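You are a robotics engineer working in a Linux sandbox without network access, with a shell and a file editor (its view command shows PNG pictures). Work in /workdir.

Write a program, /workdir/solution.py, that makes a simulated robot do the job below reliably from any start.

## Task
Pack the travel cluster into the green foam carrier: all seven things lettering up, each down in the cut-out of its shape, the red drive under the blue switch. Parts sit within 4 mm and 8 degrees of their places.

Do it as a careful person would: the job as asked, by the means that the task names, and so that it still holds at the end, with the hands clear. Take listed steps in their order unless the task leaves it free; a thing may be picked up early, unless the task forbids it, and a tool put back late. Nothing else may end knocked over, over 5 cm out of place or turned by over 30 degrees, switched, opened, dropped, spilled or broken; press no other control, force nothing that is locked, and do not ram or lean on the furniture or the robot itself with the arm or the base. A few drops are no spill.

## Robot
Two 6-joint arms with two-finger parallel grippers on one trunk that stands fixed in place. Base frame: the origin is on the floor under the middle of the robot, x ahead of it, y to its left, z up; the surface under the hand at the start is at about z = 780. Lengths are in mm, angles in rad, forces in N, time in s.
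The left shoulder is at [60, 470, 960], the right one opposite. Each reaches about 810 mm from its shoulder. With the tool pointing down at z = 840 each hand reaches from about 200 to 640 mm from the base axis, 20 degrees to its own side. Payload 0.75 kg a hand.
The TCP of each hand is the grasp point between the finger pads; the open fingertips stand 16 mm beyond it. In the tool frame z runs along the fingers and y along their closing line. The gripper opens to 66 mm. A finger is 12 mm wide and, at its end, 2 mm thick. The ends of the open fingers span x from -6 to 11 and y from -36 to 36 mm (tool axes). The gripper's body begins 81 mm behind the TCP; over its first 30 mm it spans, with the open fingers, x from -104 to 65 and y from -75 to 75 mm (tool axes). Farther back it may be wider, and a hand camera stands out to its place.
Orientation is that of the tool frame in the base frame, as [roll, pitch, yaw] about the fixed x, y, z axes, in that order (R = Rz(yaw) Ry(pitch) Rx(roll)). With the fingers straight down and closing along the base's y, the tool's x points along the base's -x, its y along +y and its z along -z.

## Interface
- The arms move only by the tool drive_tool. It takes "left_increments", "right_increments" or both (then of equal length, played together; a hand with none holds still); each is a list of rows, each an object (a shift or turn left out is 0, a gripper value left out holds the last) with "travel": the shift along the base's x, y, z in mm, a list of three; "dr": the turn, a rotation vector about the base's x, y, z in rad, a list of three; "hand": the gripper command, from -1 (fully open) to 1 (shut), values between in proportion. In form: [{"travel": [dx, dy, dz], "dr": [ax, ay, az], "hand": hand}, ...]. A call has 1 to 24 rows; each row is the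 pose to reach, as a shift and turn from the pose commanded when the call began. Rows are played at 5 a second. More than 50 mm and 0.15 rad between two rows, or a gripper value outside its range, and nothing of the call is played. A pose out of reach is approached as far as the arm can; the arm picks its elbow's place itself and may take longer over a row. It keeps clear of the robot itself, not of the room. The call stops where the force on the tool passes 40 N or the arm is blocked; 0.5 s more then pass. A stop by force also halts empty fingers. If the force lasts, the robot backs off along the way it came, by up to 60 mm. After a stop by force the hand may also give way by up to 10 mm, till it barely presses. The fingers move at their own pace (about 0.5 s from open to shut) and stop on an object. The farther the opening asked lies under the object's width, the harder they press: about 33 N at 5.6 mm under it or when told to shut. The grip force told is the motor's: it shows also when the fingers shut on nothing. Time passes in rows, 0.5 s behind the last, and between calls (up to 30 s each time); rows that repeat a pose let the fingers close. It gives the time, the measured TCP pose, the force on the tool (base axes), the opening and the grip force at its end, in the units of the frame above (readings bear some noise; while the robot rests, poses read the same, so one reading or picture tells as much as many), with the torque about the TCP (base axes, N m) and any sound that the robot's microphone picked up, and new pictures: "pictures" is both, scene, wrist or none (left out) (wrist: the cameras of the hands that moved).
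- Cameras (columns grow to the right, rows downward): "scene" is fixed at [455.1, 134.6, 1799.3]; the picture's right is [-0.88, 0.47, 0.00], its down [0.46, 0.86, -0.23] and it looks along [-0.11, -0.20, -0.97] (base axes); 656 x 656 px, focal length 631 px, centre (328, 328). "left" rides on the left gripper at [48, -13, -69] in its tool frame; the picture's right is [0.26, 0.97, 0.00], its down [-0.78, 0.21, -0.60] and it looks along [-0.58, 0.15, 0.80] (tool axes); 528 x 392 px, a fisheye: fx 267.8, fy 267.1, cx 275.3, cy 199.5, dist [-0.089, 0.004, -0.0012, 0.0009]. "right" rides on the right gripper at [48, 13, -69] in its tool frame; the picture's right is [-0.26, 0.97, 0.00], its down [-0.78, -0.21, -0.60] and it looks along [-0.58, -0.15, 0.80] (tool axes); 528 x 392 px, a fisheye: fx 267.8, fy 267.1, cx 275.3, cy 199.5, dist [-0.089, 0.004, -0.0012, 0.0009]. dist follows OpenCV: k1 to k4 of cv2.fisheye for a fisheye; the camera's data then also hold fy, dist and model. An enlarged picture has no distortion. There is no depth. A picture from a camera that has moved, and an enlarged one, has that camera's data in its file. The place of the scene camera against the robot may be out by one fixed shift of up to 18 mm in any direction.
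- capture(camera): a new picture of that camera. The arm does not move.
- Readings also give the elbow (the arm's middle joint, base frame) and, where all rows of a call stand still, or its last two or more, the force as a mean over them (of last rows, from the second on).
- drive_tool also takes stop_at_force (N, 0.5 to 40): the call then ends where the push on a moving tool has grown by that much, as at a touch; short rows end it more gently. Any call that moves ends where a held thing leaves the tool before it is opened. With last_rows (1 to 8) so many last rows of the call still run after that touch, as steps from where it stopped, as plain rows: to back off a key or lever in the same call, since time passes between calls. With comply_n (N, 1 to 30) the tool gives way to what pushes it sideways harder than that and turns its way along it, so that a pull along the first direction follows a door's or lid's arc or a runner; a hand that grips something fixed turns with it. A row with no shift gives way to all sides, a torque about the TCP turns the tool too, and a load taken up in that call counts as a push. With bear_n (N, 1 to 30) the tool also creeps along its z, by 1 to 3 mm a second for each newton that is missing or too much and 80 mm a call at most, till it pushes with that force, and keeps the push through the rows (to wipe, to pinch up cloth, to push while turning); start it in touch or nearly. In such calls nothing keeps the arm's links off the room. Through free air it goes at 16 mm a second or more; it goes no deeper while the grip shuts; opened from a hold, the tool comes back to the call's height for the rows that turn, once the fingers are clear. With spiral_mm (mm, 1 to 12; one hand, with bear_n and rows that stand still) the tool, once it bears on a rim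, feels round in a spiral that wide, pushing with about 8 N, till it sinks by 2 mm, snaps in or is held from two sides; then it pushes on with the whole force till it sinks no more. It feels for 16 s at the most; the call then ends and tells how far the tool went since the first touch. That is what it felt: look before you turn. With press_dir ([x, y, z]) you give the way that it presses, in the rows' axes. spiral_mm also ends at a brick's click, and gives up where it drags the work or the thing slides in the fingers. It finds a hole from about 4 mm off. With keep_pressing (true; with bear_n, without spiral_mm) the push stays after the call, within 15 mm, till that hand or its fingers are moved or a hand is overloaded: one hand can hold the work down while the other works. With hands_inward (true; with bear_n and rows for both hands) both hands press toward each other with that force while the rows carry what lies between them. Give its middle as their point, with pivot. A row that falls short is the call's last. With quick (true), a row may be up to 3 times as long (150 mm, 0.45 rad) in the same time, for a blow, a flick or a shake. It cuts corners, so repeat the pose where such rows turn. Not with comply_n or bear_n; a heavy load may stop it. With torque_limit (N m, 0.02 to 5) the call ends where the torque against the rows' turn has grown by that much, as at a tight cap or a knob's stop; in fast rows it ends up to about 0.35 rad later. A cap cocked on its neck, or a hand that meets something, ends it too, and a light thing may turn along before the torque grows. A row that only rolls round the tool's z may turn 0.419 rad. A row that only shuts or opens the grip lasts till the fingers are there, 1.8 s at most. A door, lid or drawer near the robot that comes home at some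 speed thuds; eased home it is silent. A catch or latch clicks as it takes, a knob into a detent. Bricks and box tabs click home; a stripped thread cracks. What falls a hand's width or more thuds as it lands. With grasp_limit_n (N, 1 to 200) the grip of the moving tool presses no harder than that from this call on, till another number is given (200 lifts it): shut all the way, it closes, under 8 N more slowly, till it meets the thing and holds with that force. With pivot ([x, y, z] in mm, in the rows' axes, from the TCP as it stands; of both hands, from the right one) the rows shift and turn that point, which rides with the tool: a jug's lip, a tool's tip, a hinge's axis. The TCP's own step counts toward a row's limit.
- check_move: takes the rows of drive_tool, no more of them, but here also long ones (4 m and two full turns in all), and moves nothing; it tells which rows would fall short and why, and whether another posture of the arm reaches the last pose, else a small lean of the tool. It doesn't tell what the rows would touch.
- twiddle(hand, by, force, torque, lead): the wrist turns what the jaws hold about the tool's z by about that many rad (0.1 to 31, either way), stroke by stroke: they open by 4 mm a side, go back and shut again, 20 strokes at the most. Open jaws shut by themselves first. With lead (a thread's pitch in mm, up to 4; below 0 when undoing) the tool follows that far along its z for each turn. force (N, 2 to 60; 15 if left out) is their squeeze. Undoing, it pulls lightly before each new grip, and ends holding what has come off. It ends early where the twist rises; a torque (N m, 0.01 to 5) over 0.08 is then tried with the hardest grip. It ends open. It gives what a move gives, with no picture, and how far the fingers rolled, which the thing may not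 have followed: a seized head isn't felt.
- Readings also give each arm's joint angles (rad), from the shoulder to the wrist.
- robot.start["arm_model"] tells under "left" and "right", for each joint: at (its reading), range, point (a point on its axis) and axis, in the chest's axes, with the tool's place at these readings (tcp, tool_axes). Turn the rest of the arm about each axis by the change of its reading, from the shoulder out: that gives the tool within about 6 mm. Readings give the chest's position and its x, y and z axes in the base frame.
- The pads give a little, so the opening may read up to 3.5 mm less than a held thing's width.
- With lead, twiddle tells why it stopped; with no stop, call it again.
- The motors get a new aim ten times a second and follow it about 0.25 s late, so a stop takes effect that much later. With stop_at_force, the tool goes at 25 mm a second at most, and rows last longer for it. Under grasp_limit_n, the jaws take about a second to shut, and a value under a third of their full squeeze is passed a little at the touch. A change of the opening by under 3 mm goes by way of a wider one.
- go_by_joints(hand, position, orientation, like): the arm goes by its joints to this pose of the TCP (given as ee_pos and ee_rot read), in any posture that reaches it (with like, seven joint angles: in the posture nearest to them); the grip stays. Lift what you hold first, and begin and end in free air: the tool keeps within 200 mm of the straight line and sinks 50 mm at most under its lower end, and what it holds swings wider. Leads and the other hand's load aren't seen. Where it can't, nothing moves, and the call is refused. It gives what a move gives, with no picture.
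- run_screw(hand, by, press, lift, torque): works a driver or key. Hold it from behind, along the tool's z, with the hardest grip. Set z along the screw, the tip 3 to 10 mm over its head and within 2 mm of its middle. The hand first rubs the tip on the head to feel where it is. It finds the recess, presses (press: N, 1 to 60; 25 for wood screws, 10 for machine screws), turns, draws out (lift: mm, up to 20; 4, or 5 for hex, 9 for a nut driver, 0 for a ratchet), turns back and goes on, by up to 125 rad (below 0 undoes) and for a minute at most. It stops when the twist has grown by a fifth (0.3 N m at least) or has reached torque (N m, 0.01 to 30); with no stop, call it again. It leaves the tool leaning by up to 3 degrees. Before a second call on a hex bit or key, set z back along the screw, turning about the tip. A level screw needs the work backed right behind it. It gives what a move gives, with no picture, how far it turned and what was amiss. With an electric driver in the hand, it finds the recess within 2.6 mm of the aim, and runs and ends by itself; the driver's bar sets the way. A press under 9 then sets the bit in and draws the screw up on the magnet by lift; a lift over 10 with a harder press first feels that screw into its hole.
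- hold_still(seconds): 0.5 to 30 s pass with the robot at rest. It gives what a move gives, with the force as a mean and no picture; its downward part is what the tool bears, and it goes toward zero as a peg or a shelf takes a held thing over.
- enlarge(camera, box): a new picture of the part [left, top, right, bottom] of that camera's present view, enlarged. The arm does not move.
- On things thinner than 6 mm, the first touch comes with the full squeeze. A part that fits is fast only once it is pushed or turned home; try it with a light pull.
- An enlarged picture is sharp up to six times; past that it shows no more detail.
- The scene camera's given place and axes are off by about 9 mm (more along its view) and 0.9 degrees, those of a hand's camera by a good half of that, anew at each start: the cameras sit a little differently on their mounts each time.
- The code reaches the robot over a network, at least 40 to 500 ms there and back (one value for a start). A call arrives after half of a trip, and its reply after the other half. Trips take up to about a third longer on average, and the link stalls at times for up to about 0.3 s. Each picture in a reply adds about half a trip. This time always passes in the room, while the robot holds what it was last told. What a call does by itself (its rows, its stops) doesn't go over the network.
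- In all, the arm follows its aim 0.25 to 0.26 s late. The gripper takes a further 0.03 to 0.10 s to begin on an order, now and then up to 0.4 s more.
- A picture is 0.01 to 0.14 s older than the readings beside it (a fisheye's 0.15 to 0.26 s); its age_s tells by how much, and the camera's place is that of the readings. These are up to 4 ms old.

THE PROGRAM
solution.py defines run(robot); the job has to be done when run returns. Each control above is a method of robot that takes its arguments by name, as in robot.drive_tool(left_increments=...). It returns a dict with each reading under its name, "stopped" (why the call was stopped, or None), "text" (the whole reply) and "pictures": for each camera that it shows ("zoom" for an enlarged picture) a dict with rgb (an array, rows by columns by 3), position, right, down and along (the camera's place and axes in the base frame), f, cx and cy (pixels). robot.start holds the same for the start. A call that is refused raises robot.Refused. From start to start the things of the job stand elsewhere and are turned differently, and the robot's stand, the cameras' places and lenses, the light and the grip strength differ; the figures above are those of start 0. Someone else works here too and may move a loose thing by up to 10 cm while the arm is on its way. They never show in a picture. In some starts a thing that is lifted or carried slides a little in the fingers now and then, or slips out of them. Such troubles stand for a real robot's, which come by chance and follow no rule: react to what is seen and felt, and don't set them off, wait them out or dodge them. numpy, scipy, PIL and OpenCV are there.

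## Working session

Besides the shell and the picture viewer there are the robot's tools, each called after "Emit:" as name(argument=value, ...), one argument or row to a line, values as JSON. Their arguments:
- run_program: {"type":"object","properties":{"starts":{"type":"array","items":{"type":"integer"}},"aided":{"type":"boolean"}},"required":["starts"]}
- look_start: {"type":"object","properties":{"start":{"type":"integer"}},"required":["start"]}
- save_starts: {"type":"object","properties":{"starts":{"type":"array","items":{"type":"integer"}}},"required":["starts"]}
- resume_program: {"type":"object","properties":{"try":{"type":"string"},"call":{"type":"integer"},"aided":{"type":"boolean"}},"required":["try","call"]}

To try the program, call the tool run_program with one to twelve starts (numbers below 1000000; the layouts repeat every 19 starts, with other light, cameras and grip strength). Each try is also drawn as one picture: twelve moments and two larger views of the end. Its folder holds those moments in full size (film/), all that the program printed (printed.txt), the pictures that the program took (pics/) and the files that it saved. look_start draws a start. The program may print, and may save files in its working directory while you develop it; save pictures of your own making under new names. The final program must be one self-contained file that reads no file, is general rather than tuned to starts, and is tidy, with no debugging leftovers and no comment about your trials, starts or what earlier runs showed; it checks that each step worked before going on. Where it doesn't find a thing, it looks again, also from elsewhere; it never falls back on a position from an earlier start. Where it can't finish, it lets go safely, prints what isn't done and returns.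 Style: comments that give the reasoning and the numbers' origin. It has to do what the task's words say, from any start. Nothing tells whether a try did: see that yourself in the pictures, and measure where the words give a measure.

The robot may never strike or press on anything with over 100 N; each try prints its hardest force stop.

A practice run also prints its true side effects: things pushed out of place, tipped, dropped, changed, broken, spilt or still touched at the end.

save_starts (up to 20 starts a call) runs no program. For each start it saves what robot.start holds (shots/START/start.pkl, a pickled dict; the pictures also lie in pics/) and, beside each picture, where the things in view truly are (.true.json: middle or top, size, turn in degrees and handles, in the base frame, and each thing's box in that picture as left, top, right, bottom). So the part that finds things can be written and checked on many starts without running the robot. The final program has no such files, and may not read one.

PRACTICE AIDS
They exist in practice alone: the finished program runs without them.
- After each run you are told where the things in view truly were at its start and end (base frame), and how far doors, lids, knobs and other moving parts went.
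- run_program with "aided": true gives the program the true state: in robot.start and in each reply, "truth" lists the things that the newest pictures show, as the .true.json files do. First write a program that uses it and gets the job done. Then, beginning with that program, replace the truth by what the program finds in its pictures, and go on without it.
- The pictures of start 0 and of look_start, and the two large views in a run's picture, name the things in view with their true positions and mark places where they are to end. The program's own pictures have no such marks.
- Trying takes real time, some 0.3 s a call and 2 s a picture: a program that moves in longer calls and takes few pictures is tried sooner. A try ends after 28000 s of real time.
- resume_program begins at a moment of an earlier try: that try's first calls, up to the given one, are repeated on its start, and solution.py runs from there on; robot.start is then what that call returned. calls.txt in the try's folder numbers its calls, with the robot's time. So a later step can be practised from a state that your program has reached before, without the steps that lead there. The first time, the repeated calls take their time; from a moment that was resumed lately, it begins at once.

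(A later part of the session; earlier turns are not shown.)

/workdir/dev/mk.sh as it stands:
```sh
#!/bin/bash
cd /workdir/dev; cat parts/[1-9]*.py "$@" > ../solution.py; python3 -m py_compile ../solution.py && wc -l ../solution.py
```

```bash
cd /workdir; for r in runs/017_start* runs/018_start* runs/019_start* runs/020_start*; do grep -q "left the tool" $r/log.txt && awk -v r=${r##*/} '/^==/{h=$0} /^    go/{g2=g1; g1=$0} /left the tool/{print r, substr(h,1,70); print "    before:", substr(g1,1,40); print "   ", substr($0,30,22); f=2} f&&/^    go/{print "    after:", substr($0,1,40); f=0}' $r/log.txt; done; grep -E "^==" runs/020_start71/log.txt runs/020_start80/log.txt | cut -c1-110
```

```text
017_start40 == pack white node from [ 317.3 -135.   779.8] right lean -20 t=103
    before:     go right [ 310.  -126.8  826.6] miss
     stopped in row 9 (rig
    after:     go right [ 291.7 -125.4  937.5] miss
018_start43 == pack yellow aerial from [ 393.1 -367.9  779.8] right lean -10 t=39
    before:     go right [ 408.4 -373.9  826.4] miss
     stopped in row 8 (rig
    after:     go right [ 403.6 -313.5  930.6] miss
019_start61 == pack orange battery from [ 470.1 -276.2  779.4] right lean -26 t=63
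    before:     go right [ 467.4 -272.1  828.3] miss
     stopped in row 1 (rig
    after:     go right [ 452.9 -258.3  868.4] miss
019_start61 == pack orange battery from [ 471.6 -276.   779.5] right lean -26 t=68
    before:     go right [ 464.9 -273.4  826.2] miss
     stopped in row 21 (ri
    after:     go right [ 376.2 -225.2  926.6] miss
019_start68 == pack blue switch from [370.  96. 780.] right lean -20 t=568 cpu=34 
    before:     go right [363.6  85.6 805.3] miss [-
     stopped in row 3 (rig
    after:     go right [355.1  79.2 874.9] miss [-
019_start70 == pack orange battery from [ 554.4 -195.   779.8] right lean -10 t=27
    before:     go right [ 551.3 -193.4  830.3] miss
     stopped in row 9 (rig
    after:     go right [ 498.3 -144.1  939.3] miss
020_start71 == pack white node from [386.  32. 780.] right lean 10 t=557 cpu=32 me
    before:     go right [388.2  25.  833. ] miss [-
     stopped in row 8 (rig
    after:     go right [416.9 -16.8 942.2] miss [-
020_start71 == drag carrier [ 99.  170.3 -24.2] left lean -33 t=720 cpu=38 mem=194
    before:     go left [363.6 -80.5 830.9] miss [-0
    stopped in row 11 (lef
    after:     go left [442.2  80.1 882.6] miss [-1
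020_start80 == pack white node from [ 582.7 -170.5  779.5] right lean -20 t=251 cp
    before:     go right [ 578.2 -175.6  826.6] miss
     stopped in row 9 (rig
    after:     go right [ 556.8 -179.8  931.1] miss
020_start80 == pack orange battery from [338.  48. 780.] left lean -10 t=554 cpu=2
    before:     go left [337.7  48.  833.2] miss [ 0
    stopped in row 9 (left
    after:     go left [455.5 114.9 926.1] miss [ 0
020_start83 == pack white node from [372.8 302.5 779.6] left lean -0 t=37 cpu=5 me
    before:     go left [375.8 310.5 828.5] miss [ 1
    stopped in row 8 (left
    after:     go left [390.9 280.  926.6] miss [ 2
runs/020_start71/log.txt:== drag carrier [-100. -120.   45.] left lean -10 t=37 cpu=5 mem=194
runs/020_start71/log.txt:== pack red drive from [ 336.3 -271.   779.3] right lean -0 t=93 cpu=7 mem=194
runs/020_start71/log.txt:== pack black charger from [ 351.1 -360.5  779.8] right lean -0 t=173 cpu=11 mem=194
runs/020_start71/log.txt:== pack yellow aerial from [ 426.9 -380.7  779.9] right lean -0 t=246 cpu=15 mem=194
runs/020_start71/log.txt:== pack orange battery from [ 418.6 -278.5  779.7] right lean -10 t=309 cpu=17 mem=19
runs/020_start71/log.txt:== pack white node from [ 522.4 -448.7  780. ] right lean -10 t=394 cpu=21 mem=194
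runs/020_start71/log.txt:== pack white node from [ 531.7 -369.4  778.9] right lean -20 t=421 cpu=24 mem=194
runs/020_start71/log.txt:== drag carrier [  0. -60. -15.] right lean -20 t=494 cpu=28 mem=194
runs/020_start71/log.txt:== relay white node from [441.6 248.  780.1] to [386.  32.] left lean -0 t=528 cpu=30
runs/020_start71/log.txt:== pack white node from [386.  32. 780.] right lean 10 t=557 cpu=32 mem=194
runs/020_start71/log.txt:== pack white node from [393.   30.7 779.7] right lean -20 t=581 cpu=33 mem=194
runs/020_start71/log.txt:== relay blue switch from [572.5 265.3 779.5] to [402.  32.] left lean -0 t=640 cpu=3
runs/020_start71/log.txt:== pack blue switch from [402.  32. 780.] right lean -20 t=671 cpu=36 mem=194
runs/020_start71/log.txt:== drag carrier [ 99.  170.3 -24.2] left lean -33 t=720 cpu=38 mem=194
runs/020_start71/log.txt:== drag carrier [53.2 81.1 -0.7] left lean -26 t=763 cpu=40 mem=194
runs/020_start80/log.txt:== pack yellow aerial from [370.2  17.6 779.8] left lean -10 t=36 cpu=4 mem=176
runs/020_start80/log.txt:== drag carrier [-100.   20.   15.] left lean 10 t=119 cpu=8 mem=186
runs/020_start80/log.txt:== pack white node from [336.8 285.7 779.7] left lean -10 t=165 cpu=11 mem=186
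runs/020_start80/log.txt:== pack white node from [ 582.7 -170.5  779.5] right lean -20 t=251 cpu=14 mem=186
runs/020_start80/log.txt:== pack white node from [ 588.3 -170.6  779.5] right lean -26 t=287 cpu=16 mem=186
runs/020_start80/log.txt:== relay black charger from [ 467.5 -383.3  780.2] to [338.  32.] right lean -10 t=39
runs/020_start80/log.txt:== pack black charger from [338.  32. 780.] left lean -0 t=444 cpu=22 mem=186
runs/020_start80/log.txt:== relay orange battery from [ 478.3 -277.3  779.7] to [338.  48.] right lean -10 t=5
runs/020_start80/log.txt:== pack orange battery from [338.  48. 780.] left lean -10 t=554 cpu=27 mem=186
runs/020_start80/log.txt:== pack orange battery from [329.8  43.6 779.4] left lean 10 t=576 cpu=29 mem=186
runs/020_start80/log.txt:== relay red drive from [ 363.8 -221.8  779.3] to [ 354. -112.] right lean -0 t=656 c
runs/020_start80/log.txt:== pack red drive from [ 354. -112.  780.] left lean -26 t=683 cpu=33 mem=186
runs/020_start80/log.txt:== pack red drive from [ 356.5 -117.9  779.2] left lean -26 t=709 cpu=34 mem=186
runs/020_start80/log.txt:== pack blue switch from [464.4 384.7 779.3] left lean -0 t=770 cpu=37 mem=186
runs/020_start80/log.txt:== drag carrier [102.5 -22.8 -11.5] left lean -26 t=823 cpu=39 mem=186
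```

```bash
cd /workdir/dev; ./mk.sh harness.py
```

```text
1763 ../solution.py
```

Emit:
run_program(
  starts=[92,102,76,77,78,79,82,84],
)

```text
start 92: the program ran to its end; ended at 1685 s after 815 calls; force stops 0; side effects: none; picture: runs/021_start92/film.png
truly, at the start (base frame, mm): green foam carrier middle [520.0, 30.0, 797.0], turned 31.0 degrees; red pocket drive middle [283.0, -223.0, 788.0], turned -131.0 degrees; blue pocket switch middle [525.0, 275.0, 791.0], turned -53.0 degrees; white slim node middle [267.0, 105.0, 791.0], turned -92.0 degrees; white slim node middle [339.0, -379.0, 791.0], turned 21.0 degrees; orange battery middle [371.0, -216.0, 792.0], turned 74.0 degrees; black charger middle [592.0, -198.0, 794.0], turned 135.0 degrees; yellow puck aerial middle [454.0, -410.0, 791.0], turned -40.0 degrees; foam wedge middle [556.0, -363.0, 789.0], turned -90.0 degrees
truly, at the end (base frame, mm): green foam carrier middle [444.0, 38.0, 797.0], turned 35.0 degrees; red pocket drive middle [448.0, 70.0, 793.0], turned 35.0 degrees; blue pocket switch middle [525.0, 275.0, 791.0], turned -53.0 degrees; white slim node middle [267.0, 105.0, 791.0], turned -92.0 degrees; white slim node middle [337.0, -36.0, 814.0], turned 125.0 degrees; orange battery middle [489.0, 9.0, 813.0], turned -146.0 degrees; black charger middle [564.0, 76.0, 811.0], turned 125.0 degrees; yellow puck aerial middle [523.0, 134.0, 814.0], turned -114.0 degrees
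truly, parts that move: charge level button slides from 0 (shut) to 1 (open) mm: -0 at the start, -0 to -0 on the way, -0 at the end
the orange battery lies elsewhere than was planned for
Not packed: blue switch, white node

start 102: the program ran to its end; ended at 646 s after 316 calls; force stops 0; side effects: none; picture: runs/021_start102/film.png
truly, at the start (base frame, mm): green foam carrier middle [527.0, 67.0, 797.0], turned -34.0 degrees; red pocket drive middle [389.0, -188.0, 788.0], turned 67.0 degrees; blue pocket switch middle [512.0, 312.0, 791.0], turned 106.0 degrees; white slim node middle [377.0, 308.0, 791.0], turned 105.0 degrees; white slim node middle [554.0, -194.0, 791.0], turned -20.0 degrees; orange battery middle [438.0, -402.0, 792.0], turned -55.0 degrees; black charger middle [348.0, -362.0, 794.0], turned 41.0 degrees; yellow puck aerial middle [305.0, -187.0, 791.0], turned 161.0 degrees; foam wedge middle [556.0, -313.0, 789.0], turned -90.0 degrees
truly, at the end (base frame, mm): green foam carrier middle [520.0, 59.0, 797.0], turned -47.0 degrees; blue pocket switch middle [551.0, 60.0, 813.0], turned 133.0 degrees; white slim node middle [430.0, 153.0, 814.0], turned 43.0 degrees; white slim node middle [471.0, 111.0, 814.0], turned 44.0 degrees; orange battery middle [496.0, 10.0, 813.0], turned -47.0 degrees; black charger middle [574.0, -53.0, 811.0], turned 43.0 degrees; yellow puck aerial middle [626.0, -5.0, 813.0], turned 154.0 degrees
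truly, parts that move: charge level button slides from 0 (shut) to 1 (open) mm: -0 at the start, -0 to -0 on the way, -0 at the end
the left arm was stopped: stopped in row 4 (left hand): the held thing left the tool; the commanded pose is now the measured one
the white node lies elsewhere than was planned for
All seven things are packed.

start 76: the program ran to its end; ended at 557 s after 269 calls; force stops 0; side effects: none; picture: runs/021_start76/film.png
truly, at the start (base frame, mm): green foam carrier middle [469.0, 111.0, 797.0], turned -2.0 degrees; red pocket drive middle [339.0, -190.0, 788.0], turned -48.0 degrees; blue pocket switch middle [460.0, 279.0, 791.0], turned -14.0 degrees; white slim node middle [304.0, 297.0, 791.0], turned 165.0 degrees; white slim node middle [500.0, -141.0, 791.0], turned -161.0 degrees; orange battery middle [467.0, -384.0, 792.0], turned -35.0 degrees; black charger middle [337.0, -331.0, 794.0], turned -118.0 degrees; yellow puck aerial middle [398.0, -53.0, 791.0], turned 153.0 degrees
truly, at the end (base frame, mm): green foam carrier middle [465.0, 110.0, 797.0], turned -2.0 degrees; blue pocket switch middle [486.0, 134.0, 813.0], turned -2.0 degrees; white slim node middle [395.0, 111.0, 814.0], turned -92.0 degrees; white slim node middle [335.0, 113.0, 814.0], turned -92.0 degrees; orange battery middle [482.0, 59.0, 813.0], turned -2.0 degrees; black charger middle [582.0, 69.0, 811.0], turned 88.0 degrees; yellow puck aerial middle [585.0, 140.0, 813.0], turned 176.0 degrees
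truly, parts that move: charge level button slides from 0 (shut) to 1 (open) mm: -0 at the start, -0 to -0 on the way, -0 at the end
All seven things are packed.

start 77: the program ran to its end; ended at 579 s after 302 calls; force stops 0; side effects: none; picture: runs/021_start77/film.png
truly, at the start (base frame, mm): green foam carrier middle [474.0, 112.0, 797.0], turned 10.0 degrees; red pocket drive middle [453.0, -266.0, 788.0], turned 117.0 degrees; blue pocket switch middle [556.0, 319.0, 791.0], turned -101.0 degrees; white slim node middle [336.0, 320.0, 791.0], turned 17.0 degrees; white slim node middle [407.0, -62.0, 791.0], turned -102.0 degrees; orange battery middle [300.0, -65.0, 792.0], turned 45.0 degrees; black charger middle [471.0, -415.0, 794.0], turned -59.0 degrees; yellow puck aerial middle [533.0, -108.0, 791.0], turned 3.0 degrees; foam wedge middle [556.0, -313.0, 789.0], turned -90.0 degrees
truly, at the end (base frame, mm): green foam carrier middle [476.0, 116.0, 797.0], turned 10.0 degrees; blue pocket switch middle [492.0, 143.0, 813.0], turned -169.0 degrees; white slim node middle [406.0, 103.0, 814.0], turned -81.0 degrees; white slim node middle [347.0, 93.0, 814.0], turned -80.0 degrees; orange battery middle [503.0, 69.0, 813.0], turned -171.0 degrees; black charger middle [599.0, 98.0, 811.0], turned -170.0 degrees; yellow puck aerial middle [589.0, 169.0, 813.0], turned 154.0 degrees
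truly, parts that move: charge level button slides from 0 (shut) to 1 (open) mm: -0 at the start, -0 to -0 on the way, -0 at the end
All seven things are packed.

start 78: the program ran to its end; ended at 560 s after 300 calls; force stops 0; side effects: none; picture: runs/021_start78/film.png
truly, at the start (base frame, mm): green foam carrier middle [457.0, 109.0, 797.0], turned 1.0 degrees; red pocket drive middle [354.0, -248.0, 788.0], turned -90.0 degrees; blue pocket switch middle [481.0, 328.0, 791.0], turned 15.0 degrees; white slim node middle [337.0, 308.0, 791.0], turned -56.0 degrees; white slim node middle [320.0, -132.0, 791.0], turned 159.0 degrees; orange battery middle [432.0, -341.0, 792.0], turned -20.0 degrees; black charger middle [457.0, -49.0, 794.0], turned 25.0 degrees; yellow puck aerial middle [579.0, -130.0, 791.0], turned -20.0 degrees; foam wedge middle [556.0, -313.0, 789.0], turned -90.0 degrees
truly, at the end (base frame, mm): green foam carrier middle [455.0, 113.0, 797.0], turned 2.0 degrees; blue pocket switch middle [473.0, 136.0, 813.0], turned 2.0 degrees; white slim node middle [383.0, 109.0, 814.0], turned -88.0 degrees; white slim node middle [323.0, 106.0, 814.0], turned -88.0 degrees; orange battery middle [476.0, 65.0, 813.0], turned 2.0 degrees; black charger middle [575.0, 81.0, 811.0], turned 92.0 degrees; yellow puck aerial middle [573.0, 152.0, 813.0], turned 31.0 degrees
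truly, parts that move: charge level button slides from 0 (shut) to 1 (open) mm: -0 at the start, -0 to -0 on the way, -0 at the end
All seven things are packed.

start 79: the program ran to its end; ended at 586 s after 276 calls; force stops 0; side effects: none; picture: runs/021_start79/film.png
truly, at the start (base frame, mm): green foam carrier middle [415.0, -45.0, 797.0], turned -90.0 degrees; red pocket drive middle [290.0, -171.0, 788.0], turned 81.0 degrees; blue pocket switch middle [500.0, 222.0, 791.0], turned 2.0 degrees; white slim node middle [329.0, 229.0, 791.0], turned 90.0 degrees; white slim node middle [530.0, -295.0, 791.0], turned -1.0 degrees; orange battery middle [357.0, -500.0, 792.0], turned -160.0 degrees; black charger middle [582.0, -116.0, 794.0], turned 119.0 degrees; yellow puck aerial middle [373.0, -371.0, 791.0], turned 141.0 degrees
truly, at the end (base frame, mm): green foam carrier middle [397.0, -30.0, 797.0], turned -78.0 degrees; blue pocket switch middle [423.0, -44.0, 813.0], turned -78.0 degrees; white slim node middle [369.0, 96.0, 814.0], turned 12.0 degrees; white slim node middle [382.0, 38.0, 814.0], turned -168.0 degrees; orange battery middle [352.0, -61.0, 813.0], turned -77.0 degrees; black charger middle [386.0, -155.0, 811.0], turned 102.0 degrees; yellow puck aerial middle [456.0, -141.0, 813.0], turned -165.0 degrees
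truly, parts that move: charge level button slides from 0 (shut) to 1 (open) mm: -0 at the start, -0 to -0 on the way, -0 at the end
the white node lies elsewhere than was planned for
All seven things are packed.

start 82: the program ran to its end; ended at 461 s after 239 calls; force stops 0; side effects: none; picture: runs/021_start82/film.png
truly, at the start (base frame, mm): green foam carrier middle [440.0, 234.0, 797.0], turned -179.0 degrees; red pocket drive middle [308.0, 65.0, 788.0], turned -118.0 degrees; blue pocket switch middle [443.0, 395.0, 791.0], turned -131.0 degrees; white slim node middle [294.0, 404.0, 791.0], turned 122.0 degrees; white slim node middle [350.0, -45.0, 791.0], turned 108.0 degrees; orange battery middle [466.0, 69.0, 792.0], turned 25.0 degrees; black charger middle [447.0, -223.0, 794.0], turned 35.0 degrees; yellow puck aerial middle [313.0, -362.0, 791.0], turned 43.0 degrees; foam wedge middle [556.0, -263.0, 789.0], turned -90.0 degrees; router lead usb plug middle [715.0, -90.0, 784.0], turned 37.0 degrees
truly, at the end (base frame, mm): green foam carrier middle [441.0, 234.0, 797.0], turned -179.0 degrees; blue pocket switch middle [420.0, 210.0, 813.0], turned -179.0 degrees; white slim node middle [512.0, 236.0, 814.0], turned 92.0 degrees; white slim node middle [571.0, 236.0, 814.0], turned 91.0 degrees; orange battery middle [420.0, 282.0, 813.0], turned 1.0 degrees; black charger middle [319.0, 267.0, 811.0], turned 92.0 degrees; yellow puck aerial middle [321.0, 197.0, 813.0], turned 83.0 degrees
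truly, parts that move: charge level button slides from 0 (shut) to 1 (open) mm: -0 at the start, -0 to -0 on the way, -0 at the end
All seven things are packed.

start 84: the program ran to its end; ended at 886 s after 383 calls; force stops 0; side effects: none; picture: runs/021_start84/film.png
truly, at the start (base frame, mm): green foam carrier middle [469.0, 60.0, 797.0], turned 164.0 degrees; red pocket drive middle [404.0, -173.0, 788.0], turned -70.0 degrees; blue pocket switch middle [457.0, 276.0, 791.0], turned 94.0 degrees; white slim node middle [348.0, 305.0, 791.0], turned -176.0 degrees; white slim node middle [295.0, -118.0, 791.0], turned 149.0 degrees; orange battery middle [351.0, -373.0, 792.0], turned -172.0 degrees; black charger middle [479.0, -176.0, 794.0], turned 11.0 degrees; yellow puck aerial middle [531.0, -263.0, 791.0], turned 80.0 degrees
truly, at the end (base frame, mm): green foam carrier middle [465.0, 68.0, 797.0], turned 175.0 degrees; blue pocket switch middle [443.0, 46.0, 813.0], turned 174.0 degrees; white slim node middle [537.0, 64.0, 814.0], turned -95.0 degrees; white slim node middle [597.0, 59.0, 814.0], turned 85.0 degrees; orange battery middle [451.0, 119.0, 813.0], turned 175.0 degrees; black charger middle [350.0, 115.0, 811.0], turned -95.0 degrees; yellow puck aerial middle [344.0, 44.0, 813.0], turned 77.0 degrees
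truly, parts that move: charge level button slides from 0 (shut) to 1 (open) mm: -0 at the start, -0 to -0 on the way, -0 at the end
All seven things are packed.
```

```bash
cd /workdir; grep -E "^==|^!!|inserted False" runs/021_start92/log.txt | head -120
```

```text
== drag carrier [-80. -80. -30.] right lean -0 t=43 cpu=8 mem=675
== pack white node from [ 335.1 -377.5  779.5] right lean -0 t=82 cpu=13 mem=683
== pack orange battery from [ 366.  -217.9  779.6] right lean -0 t=143 cpu=19 mem=685
!! the orange battery lies elsewhere than was planned for
== pack orange battery from [ 340.  -307.4  777.6] right lean -10 t=164 cpu=23 mem=685
== pack red drive from [ 276.3 -225.6  779.6] right lean -10 t=234 cpu=28 mem=685
== pack black charger from [ 587.2 -200.3  779.8] right lean -26 t=306 cpu=34 mem=687
== pack yellow aerial from [ 449.1 -407.9  779.7] right lean -33 t=388 cpu=39 mem=689
== drag carrier [20. 60. 15.] right lean -0 t=453 cpu=44 mem=689
== drag carrier [20. 40. 15.] right lean 10 t=507 cpu=47 mem=689
== drag carrier [20. 20.  0.] left lean -0 t=547 cpu=51 mem=689
== drag carrier [-20. -20.   0.] left lean -0 t=589 cpu=54 mem=691
== drag carrier [20.  0. -0.] left lean -0 t=630 cpu=58 mem=691
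== drag carrier [-20.   0.   0.] left lean -0 t=669 cpu=61 mem=691
== drag carrier [20. 40.  0.] left lean -0 t=704 cpu=65 mem=691
== drag carrier [  0. -20.   0.] left lean -0 t=738 cpu=68 mem=691
== drag carrier [  0. -20.   0.] left lean -0 t=772 cpu=71 mem=691
== drag carrier [-20. -20.   0.] left lean -0 t=806 cpu=75 mem=691
== drag carrier [-20. -20.   0.] left lean -0 t=837 cpu=79 mem=691
== drag carrier [20. 20.  0.] left lean -0 t=870 cpu=82 mem=691
== drag carrier [20.  0. -0.] left lean -0 t=905 cpu=85 mem=691
== drag carrier [-20.   0.   0.] left lean -0 t=939 cpu=89 mem=691
== drag carrier [20.  0.  0.] left lean -0 t=970 cpu=92 mem=691
== drag carrier [-20.   0.  -0.] left lean -0 t=1003 cpu=96 mem=691
== drag carrier [20. 40.  0.] left lean -0 t=1038 cpu=99 mem=691
== drag carrier [  0. -20.   0.] left lean -0 t=1081 cpu=102 mem=691
== drag carrier [  0. -20.   0.] left lean -10 t=1126 cpu=105 mem=691
== drag carrier [-20.  20.   0.] left lean -0 t=1174 cpu=108 mem=691
== drag carrier [  0. -20.   0.] left lean -0 t=1208 cpu=111 mem=691
== drag carrier [  0. -20.   0.] left lean -0 t=1240 cpu=114 mem=691
== drag carrier [ 0. 20.  0.] left lean -0 t=1271 cpu=117 mem=691
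== drag carrier [  0. -20.   0.] left lean -0 t=1306 cpu=120 mem=691
== drag carrier [-20. -40.  15.] left lean -0 t=1344 cpu=123 mem=691
== drag carrier [20. 20.  0.] left lean -0 t=1381 cpu=126 mem=691
== drag carrier [-20. -20.   0.] left lean -0 t=1417 cpu=130 mem=691
== drag carrier [20. 20.  0.] left lean -0 t=1454 cpu=133 mem=691
== drag carrier [ 0. 20.  0.] left lean -0 t=1487 cpu=136 mem=691
== drag carrier [  0. -20.   0.] left lean -0 t=1519 cpu=139 mem=691
== drag carrier [-20.   0.   0.] left lean -0 t=1554 cpu=142 mem=691
== drag carrier [20.  0.  0.] left lean -0 t=1586 cpu=145 mem=692
== drag carrier [-40. -20.   0.] left lean -0 t=1629 cpu=148 mem=692
== drag carrier [20.  0.  0.] left lean -0 t=1667 cpu=150 mem=692
== drag carrier [ 0. 20.  0.] left lean -0 t=1707 cpu=153 mem=692
== drag carrier [-20. -20.   0.] left lean -0 t=1745 cpu=155 mem=692
== drag carrier [20.  0.  0.] left lean -0 t=1776 cpu=157 mem=692
== drag carrier [-20.   0.   0.] left lean -0 t=1809 cpu=160 mem=692
!! Not packed: blue switch, white node
```

```bash
cd /workdir/dev; cat parts/60_plan.py
```

```text
# ---------------------------------------------------------------- choosing the next step
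# Much of the carrier and some things lie beyond the reach of an upright hand. So a hand may lean,
# a thing may be set down for the other hand, and the carrier may be drawn nearer. Each way has a
# cost that stands for its risk; a step that costs NEVER or more cannot be made.

NEVER = 100.0
SET_DOWN_COST, DRAG_COST, RETURN_COST = 6.0, 6.0, 3.0
LEANS = np.array([0, -10, 10, -20, -26, -33]) * DEG
LEAN_COSTS = (LEANS / (12 * DEG)) ** 2
STEEPEST = 37 * DEG     # at this lean the housing is only 22 mm higher than the fingertips
CLUTTER_TOP = TABLE + 25

Piece = namedtuple("Piece", "kind pose")
Grip = namedtuple("Grip", "arm tool opening width name")     # tool: in the frame of what is taken
Carry = namedtuple("Carry", "piece grip pocket spot")        # into the pocket, or else to the spot
Drag = namedtuple("Drag", "piece grip goal")                 # of the piece, or else of the carrier
Option = namedtuple("Option", "cost step later in_way")      # for a piece and its pocket


class Layout:
    """What lies where, as far as it is known."""

    def __init__(self):
        self.carrier, self.home, self.loose, self.packed = None, None, [], []
        self.edges, self.far_side = np.zeros((0, 3)), np.zeros((0, 3))     # lines, as find_table gives them
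        self.clutter = np.zeros((0, 3))     # points of the table that other things cover

    def note_start(self):
        """Cables are too thin to be told from the grain, so the work stays within 55 mm behind the things."""
        sides = ConvexHull(np.vstack([apply(at, footprint(kind))[:, :2] for kind, at in self.pieces()])).equations
        self.home, self.far_side = self.carrier, sides[sides[:, 0] > 0.3] - [0, 0, 55]

    def overhang(self, points):
        """How far each set of points (..., n, 3) reaches beyond the part of the table that is used."""
        lines = np.vstack([self.edges, self.far_side])
        return (points[..., :2] @ lines[:, :2].T + lines[:, 2]).max((-1, -2))

    def astray(self, carriers):
        """How far carrier pose(s) are from where it stood, as a share of 5 cm or of 30 degrees."""
        return np.hypot(norm(carriers[..., :2, 3] - self.home[:2, 3]) / 50,
                        wrap(yaw_of(carriers) - yaw_of(self.home)) / (30 * DEG))

    def packed_pieces(self, carrier, but=None):
        return [Piece(pocket.kind, carrier @ pocket.floor) for pocket in self.packed if pocket is not but]

    def pieces(self, but=None):
        return ([piece for piece in self.loose if piece is not but] + self.packed_pieces(self.carrier)
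                + [carrier_piece(self.carrier)])

    def on_carrier(self, at):
        return gap_to(at[None, :3, 3] * [1, 1, 0], *carrier_piece(self.carrier)) < 0

    def clutter_gap(self, points):
        beside = cKDTree(self.clutter[:, :2]).query(points[..., :2], distance_upper_bound=99)[0]
        return np.maximum(beside, points[..., 2] - CLUTTER_TOP).min(-1)


def carrier_piece(at):
    return Piece(CARRIER, raised(at, -CARRIER.height))


def reach_cost(arm, tools):
    """14 mm of reach are kept for what the scene camera errs, also 60 mm higher, on the way there."""
    slack = arm.slack(raised(tools, 60))
    return np.maximum(35 - slack, 0) / 8 + (slack < 14) * (NEVER + (14 - slack) / 4)


def room_cost(points, pieces):
    gap = np.min([gap_to(points, *piece) for piece in pieces] + [np.full(points.shape[:-2], 99)], 0)
    return np.maximum(12 - gap, 0) / 1.5 + (gap < 2) * NEVER


def keeps_off(gaps, least):
    """Whether each way, given by its gaps from first to last, keeps a gap or at least its first one."""
    return gaps.min(-1) >= np.minimum(least, gaps[..., 0] - 2)


class Planner:
    def __init__(self, arms, layout):
        self.arms, self.layout = arms, layout
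        self.setbacks = Counter()     # failures by a grip's name; each makes that grip dearer
        self.set_downs = Counter()    # by kind

    def hand_room_cost(self, tools, opening, pieces):
        """A shadow may pass for clutter, so clutter alone forbids no grip."""
        points = apply(tools, hand_points(opening))
        return room_cost(points, pieces) + 2 * np.maximum(12 - self.layout.clutter_gap(points), 0)

    def grip_costs(self, kind, poses, pieces=None):
        """The costs of holding a thing at these poses, by [pose, arm, lean, like turn]."""
        tools = poses[:, None, None] @ kind.like_turns @ np.array([grip_on(kind, lean) for lean in LEANS])[:, None]
        costs = np.stack([reach_cost(arm, tools) for arm in self.arms], 1)
        if pieces is not None:
            some, room = costs.min(1) < NEVER, np.zeros(tools.shape[:3])
            room[some] = self.hand_room_cost(tools[some], opening_for(kind.width), pieces)
            costs += room[:, None]
        return costs

    def lean_costs(self, kind):
        return LEAN_COSTS + [[5 * self.setbacks[kind, arm.side, lean] for lean in range(len(LEANS))]
                             for arm in self.arms]

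    def pick_costs(self, piece, among_others=True):
        pieces = self.layout.pieces(but=piece)
        if self.layout.on_carrier(piece.pose):
            pieces = pieces[:-1]      # the fingertips then stop at the foam's top
        costs = self.grip_costs(piece.kind, piece.pose[None], pieces if among_others else None)[0]
        return costs + self.lean_costs(piece.kind)[..., None]

    def place_costs(self, pocket, carriers):
        too_steep = hook_tilts(pocket.kind)[0] - LEANS > STEEPEST
        return self.grip_costs(pocket.kind, carriers @ pocket.rim).min(-1) + 10 * NEVER * too_steep

    def grip(self, kind, costs):
        """The cheapest grip of costs by [arm, lean, like turn]."""
        arm, lean, like = np.unravel_index(np.argmin(costs), costs.shape)
        return Grip(self.arms[arm], kind.like_turns[like] @ grip_on(kind, LEANS[lean]),
                    opening_for(kind.width), kind.width, (kind, self.arms[arm].side, lean))

    def handles(self):
        """(cost, grip) for dragging: on the outer wall beside an empty cut-out, or on a packed thing."""
        layout, holds = self.layout, []
        for pocket in POCKETS[1:]:
            if pocket in layout.packed:
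                holds += [(raised(pocket.floor @ like, pocket.kind.height), pocket.kind.width, pocket)
                          for like in pocket.kind.like_turns if not pocket.kind.round]     # that one would spin
                continue
            middle, half = pocket.rim[:2, 3], np.abs(pocket.rim[:2, :2]) @ pocket.size / 2
            for axis, way in itertools.product((0, 1), (-1, 1)):
                wall = CARRIER.size[axis] / 2 - way * middle[axis] - half[axis]
                if wall < 42:
                    place = middle + np.eye(2)[axis] * way * (half[axis] + wall / 2)
                    place[0] += 30 * (pocket is SWITCH_POCKET)     # beside the notch
                    holds += [(level(*place, 0, (axis + like) * np.pi / 2), wall, pocket) for like in (1, 3)]
        for (top, width, pocket), lean in itertools.product(holds, LEANS):
            tool = top @ pinch(0, 8, 0, lean)
            others = [piece for piece in layout.packed_pieces(layout.carrier, but=pocket) if piece.kind is not DRIVE]
            cost = (lean / (17 * DEG)) ** 2 + (pocket in layout.packed) + self.hand_room_cost(
                layout.carrier @ tool, opening_for(width), others + layout.loose)
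            for arm in self.arms:
                grip = Grip(arm, tool, opening_for(width), width, (pocket, arm.side))
                whole = cost + reach_cost(arm, layout.carrier @ tool) + 5 * self.setbacks[grip.name]
                if whole < NEVER:
                    yield whole, grip

    def twist_costs(self, grip, shifts, halfway):
        """The costs of the torque that a grip has to pass on for these shifts of the carrier.

        Friction acts at the carrier's corners. As a lever of the whole friction force, the fingers
        held up to 190 mm with an empty carrier, and 9 mm less for each thing in it."""
        corner = norm(CARRIER.size[:2]) / 2
        lever = halfway[:, :2, :2] @ apply(grip.tool, PAD)[:2]
        torque = corner ** 2 * shifts[:, 2] - lever[:, 0] * shifts[:, 1] + lever[:, 1] * shifts[:, 0]
        share = np.abs(torque) / (norm(shifts * [1, 1, corner]) + 1) / (190 - 9 * len(self.layout.packed))
        return 3 * share ** 4 + NEVER * (share > 1.1)

    def drags(self, shifts):
        """For shifts (x, y, yaw) of the carrier: its ways as seven poses each, their costs and grips."""
        layout = self.layout
        steps = shifts[:, None] * np.linspace(0, 1, 7)[:, None]
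        ways = pose(about(2, yaw_of(layout.carrier) + steps[..., 2]), layout.carrier[:3, 3] + steps * [1, 1, 0])
        costs, grips = np.full(len(ways), np.inf), np.full(len(ways), None)
        # The carrier trails the hand by up to 10 mm and 4 degrees, hence the 25 mm.
        free = keeps_off(gap_to(layout.clutter, CARRIER, ways), 25)
        # Once a corner hangs over the table's edge, the carrier sags and catches there.
        free &= keeps_off(-layout.overhang(apply(ways, rounded_ring(*CARRIER.size[:2], 0, 0)[::5])), 15)
        for cost, grip in sorted(self.handles(), key=lambda handle: handle[0]):
            new = cost + self.twist_costs(grip, shifts, ways[:, 3])
            some = free & (new < np.minimum(costs, NEVER))
            tools = ways[some, ::2] @ grip.tool
            new[some] += reach_cost(grip.arm, tools[:, 1:]).max(1) + NEVER * grip.arm.rolls_round(tools[:, 0], tools[:, -1])
            for better in np.flatnonzero(some & (new < np.minimum(costs, NEVER))):
                costs[better], grips[better] = new[better], grip
        return ways, costs, grips

    def spots(self, kind, pieces):
        """Poses for a thing on the table, 20 mm clear of the pieces and the clutter."""
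        layout = self.layout
        yaws = np.arange(0, kind.period - 0.01, np.pi / 8)
        points = grid((450, 0), 560, 16, TABLE).reshape(-1, 3)
        points = points[layout.overhang(points[:, None]) < -25]
        poses = pose(about(2, np.repeat(yaws, len(points))), np.tile(points, (len(yaws), 1)))
        for piece in reversed(pieces):
            poses = poses[gap_to(apply(poses, footprint(kind)), *piece) > 20]
        outlines = apply(poses, footprint(kind))
        return poses[(layout.overhang(outlines) < -12) & (layout.clutter_gap(outlines) > 20)]

    def relay(self, piece, places, way=()):
        """(cost, step) of setting a thing down where a hand can go on with it, off the carrier's way."""
        kind, picks = piece.kind, self.pick_costs(piece)
        pieces = self.layout.pieces(but=piece) + [carrier_piece(at) for at in way]
        spots = self.spots(kind, pieces)
        if not len(spots):
            return np.inf, None
        for near in (None, pieces):     # first by reach alone, then the best of those with the hand's room
            holds = self.grip_costs(kind, spots, near).min(-1)
            costs = ((holds + picks.min(-1)).min((1, 2)) + (holds + places + self.lean_costs(kind)).min((1, 2))
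                     + norm(spots[:, :2, 3] - piece.pose[:2, 3]) / 200)
            order = np.argsort(costs)[:120]
            spots, holds, costs = spots[order], holds[order], costs[order]
        return (costs[0] + SET_DOWN_COST * (1 + self.set_downs[kind] / 2),
                Carry(piece, self.grip(kind, picks + holds[0][..., None]), None, spots[0]))

    def pull(self, piece):
        """The step that slides a thing to where it can be lifted, or None."""
        (kind, at), others, best = piece, self.layout.pieces(but=piece), (NEVER, None)
        costs, tools, openings = (np.array(part) for part in zip(*slanted_grips(kind)))
        tools = kind.like_turns[:, None] @ tools
        for arm in self.arms:
            back = np.arctan2(*(arm.chain.shoulder - at[:3, 3])[1::-1])
            shifts = np.array([about(2, back + aside * DEG)[:, 0] * length
                               for aside in range(-75, 76, 15) for length in (40, 60, 80, 100, 120)])
            steps = shifts[:, None] * np.linspace(0, 1, 5)[:, None]
            outlines = apply(at, footprint(kind)) + steps[:, :, None]
            gaps = np.min([gap_to(outlines, *other) for other in others] + [self.layout.clutter_gap(outlines)], 0)
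            goals = np.array([shifted(at, shift) for shift in shifts])
            ends = (self.grip_costs(kind, goals, others).min(-1) + LEAN_COSTS).min((1, 2)) + norm(shifts) / 30
            ends += NEVER * ~(keeps_off(gaps, 15) & keeps_off(-self.layout.overhang(outlines), 20))
            starts = costs + reach_cost(arm, at @ tools)
            for like, number in list(zip(*np.unravel_index(np.argsort(starts, None), starts.shape)))[:30]:
                tool, name = tools[like, number], (kind, arm.side, like, number)
                hands = np.array([at, between(at, goals[ends.argmin()], 0.5), goals[ends.argmin()]]) @ tool
                cost = (costs[number] + ends.min() + 5 * self.setbacks[name] + reach_cost(arm, hands).max()
                        + self.hand_room_cost(hands, openings[number], others).max())
                if cost < best[0]:
                    best = cost, Drag(piece, Grip(arm, tool, openings[number], kind.width, name), goals[ends.argmin()])
        return best[1]

    def option(self, piece, pocket, ways, shared):
        """How a piece gets into a pocket now, and what it would cost after each way of the carrier."""
        kind, places = piece.kind, self.place_costs(pocket, ways[:, -1])
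        costs = self.pick_costs(piece) + places[0][..., None]
        cost, step = costs.min(), Carry(piece, self.grip(kind, costs), pocket, None)
        if cost > SET_DOWN_COST:
            cost, step = min((cost, step), self.relay(piece, places[0]), key=lambda pair: pair[0])
        picks = self.pick_costs(piece, among_others=False).min(-1)
        legs = picks.min(1)[:, None] + (places + self.lean_costs(kind)).min(2)[:, None]    # [way, arm, next arm]
        relayed = (legs + (1 - np.eye(2)) * np.where(shared, 3, NEVER)[:, None, None]).min((1, 2)) + SET_DOWN_COST
        in_way = ~keeps_off(gap_to(apply(piece.pose, footprint(kind)), CARRIER, ways), 30)
        in_way &= ~self.layout.on_carrier(piece.pose)
        later = np.where(in_way, relayed + 1, np.minimum((picks + places).min((1, 2)), relayed))
        return Option(cost, step, np.r_[cost, later[1:]], in_way)

    def next_step(self):
        """The first step of the cheapest plan that packs some things, drags once and packs the rest."""
        layout = self.layout
        for piece in layout.loose:
            if self.pick_costs(piece, among_others=False).min() >= NEVER and self.pull(piece):
                return self.pull(piece)
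        marks = np.arange(-160, 161, 20)
        shifts = np.array(sorted(itertools.product(marks[:11], marks, np.arange(-45, 46, 15) * DEG), key=norm))
        ways, totals, grips = self.drags(shifts)
        totals += DRAG_COST + norm(shifts * [1, 1, 120]) / 25 + RETURN_COST * (layout.astray(ways[:, -1]) > 0.8)
        totals[0] = 0     # the first way is to stay
        ways, grips, totals = (values[np.isfinite(totals)] for values in (ways, grips, totals))

        # A thing can change hands only where the carrier leaves room in the reach of both.
        shared = self.spots(NODE, [])
        shared = shared[self.grip_costs(NODE, shared)[:, :, :4].min((2, 3)).max(1) < NEVER][::3]
        shared = gap_to(apply(shared, footprint(NODE)[::3]), CARRIER, ways[:, -1:]).max(1, initial=0) > 25
        options = {(number, pocket): self.option(piece, pocket, ways, shared)
                   for number, piece in enumerate(layout.loose) for pocket in POCKETS
                   if pocket.kind is piece.kind and pocket not in layout.packed}

        plans = []
        nodes = [pair for pair in options if pair[1].kind is NODE]     # they may go into either cut-out
        count = min(len({number for number, _ in nodes}), len({pocket for _, pocket in nodes}))
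        for some in itertools.combinations(nodes, count):
            if len(set(sum(some, ()))) == 2 * count:
                chosen = {pocket: option for (number, pocket), option in options.items()
                          if (number, pocket) in some or pocket.kind is not NODE}
                first = {pocket: option.cost < np.minimum(option.later + 1.5, NEVER) for pocket, option in chosen.items()}
                if SWITCH_POCKET in first and DRIVE_POCKET not in layout.packed:
                    first[SWITCH_POCKET] &= first.get(DRIVE_POCKET, False)
                sums = totals + sum(np.where(first[pocket], option.cost, option.later) for pocket, option in chosen.items())
                plans += [(sums[way], way, chosen, first) for way in np.argsort(sums)[:8] if sums[way] <= sums[0]]
        for _, way, chosen, first in sorted(plans, key=lambda plan: plan[0]):
            ready = [option for pocket, option in chosen.items() if first[pocket][way]
                     and (pocket is not SWITCH_POCKET or DRIVE_POCKET in layout.packed)]
            if ready:
                return min(ready, key=lambda option: option.cost).step
            blockers = [(option.step.piece, pocket) for pocket, option in chosen.items() if option.in_way[way]]
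            if way and not blockers:
                return Drag(None, grips[way], ways[way, -1])
            for piece, pocket in blockers:
                cost, step = self.relay(piece, self.place_costs(pocket, ways[way, -1:])[0], ways[way, 1:])
                if cost < NEVER:
                    return step
        # What is hemmed in by its neighbours may still be slid free.
        return next(filter(None, (self.pull(piece) for piece in layout.loose
                                  if self.pick_costs(piece).min() >= NEVER)), None)

    def way_home(self):
        """A drag that brings the carrier clearly nearer to where it stood, or None."""
        layout = self.layout
        whole = difference(layout.home, layout.carrier)[[0, 1, 5]]
        asides = np.array(list(itertools.product(range(-60, 61, 20), repeat=2)))
        shifts = np.vstack([np.c_[whole[:2] * share + asides, np.full(len(asides), whole[2] * turned)]
                            for share in (1, 0.5) for turned in (1, 0.75, 0.5, 0.25, 0)])
        ways, costs, grips = self.drags(shifts)
        for kind, at in layout.loose:
            costs[~keeps_off(gap_to(apply(at, footprint(kind)), CARRIER, ways), 25)] = np.inf
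        left = layout.astray(ways[:, -1])
        costs[left > layout.astray(layout.carrier) - 0.15] = np.inf
        best = np.argmin(costs + 15 * left)
        return Drag(None, grips[best], ways[best, -1]) if np.isfinite(costs[best]) else None
```

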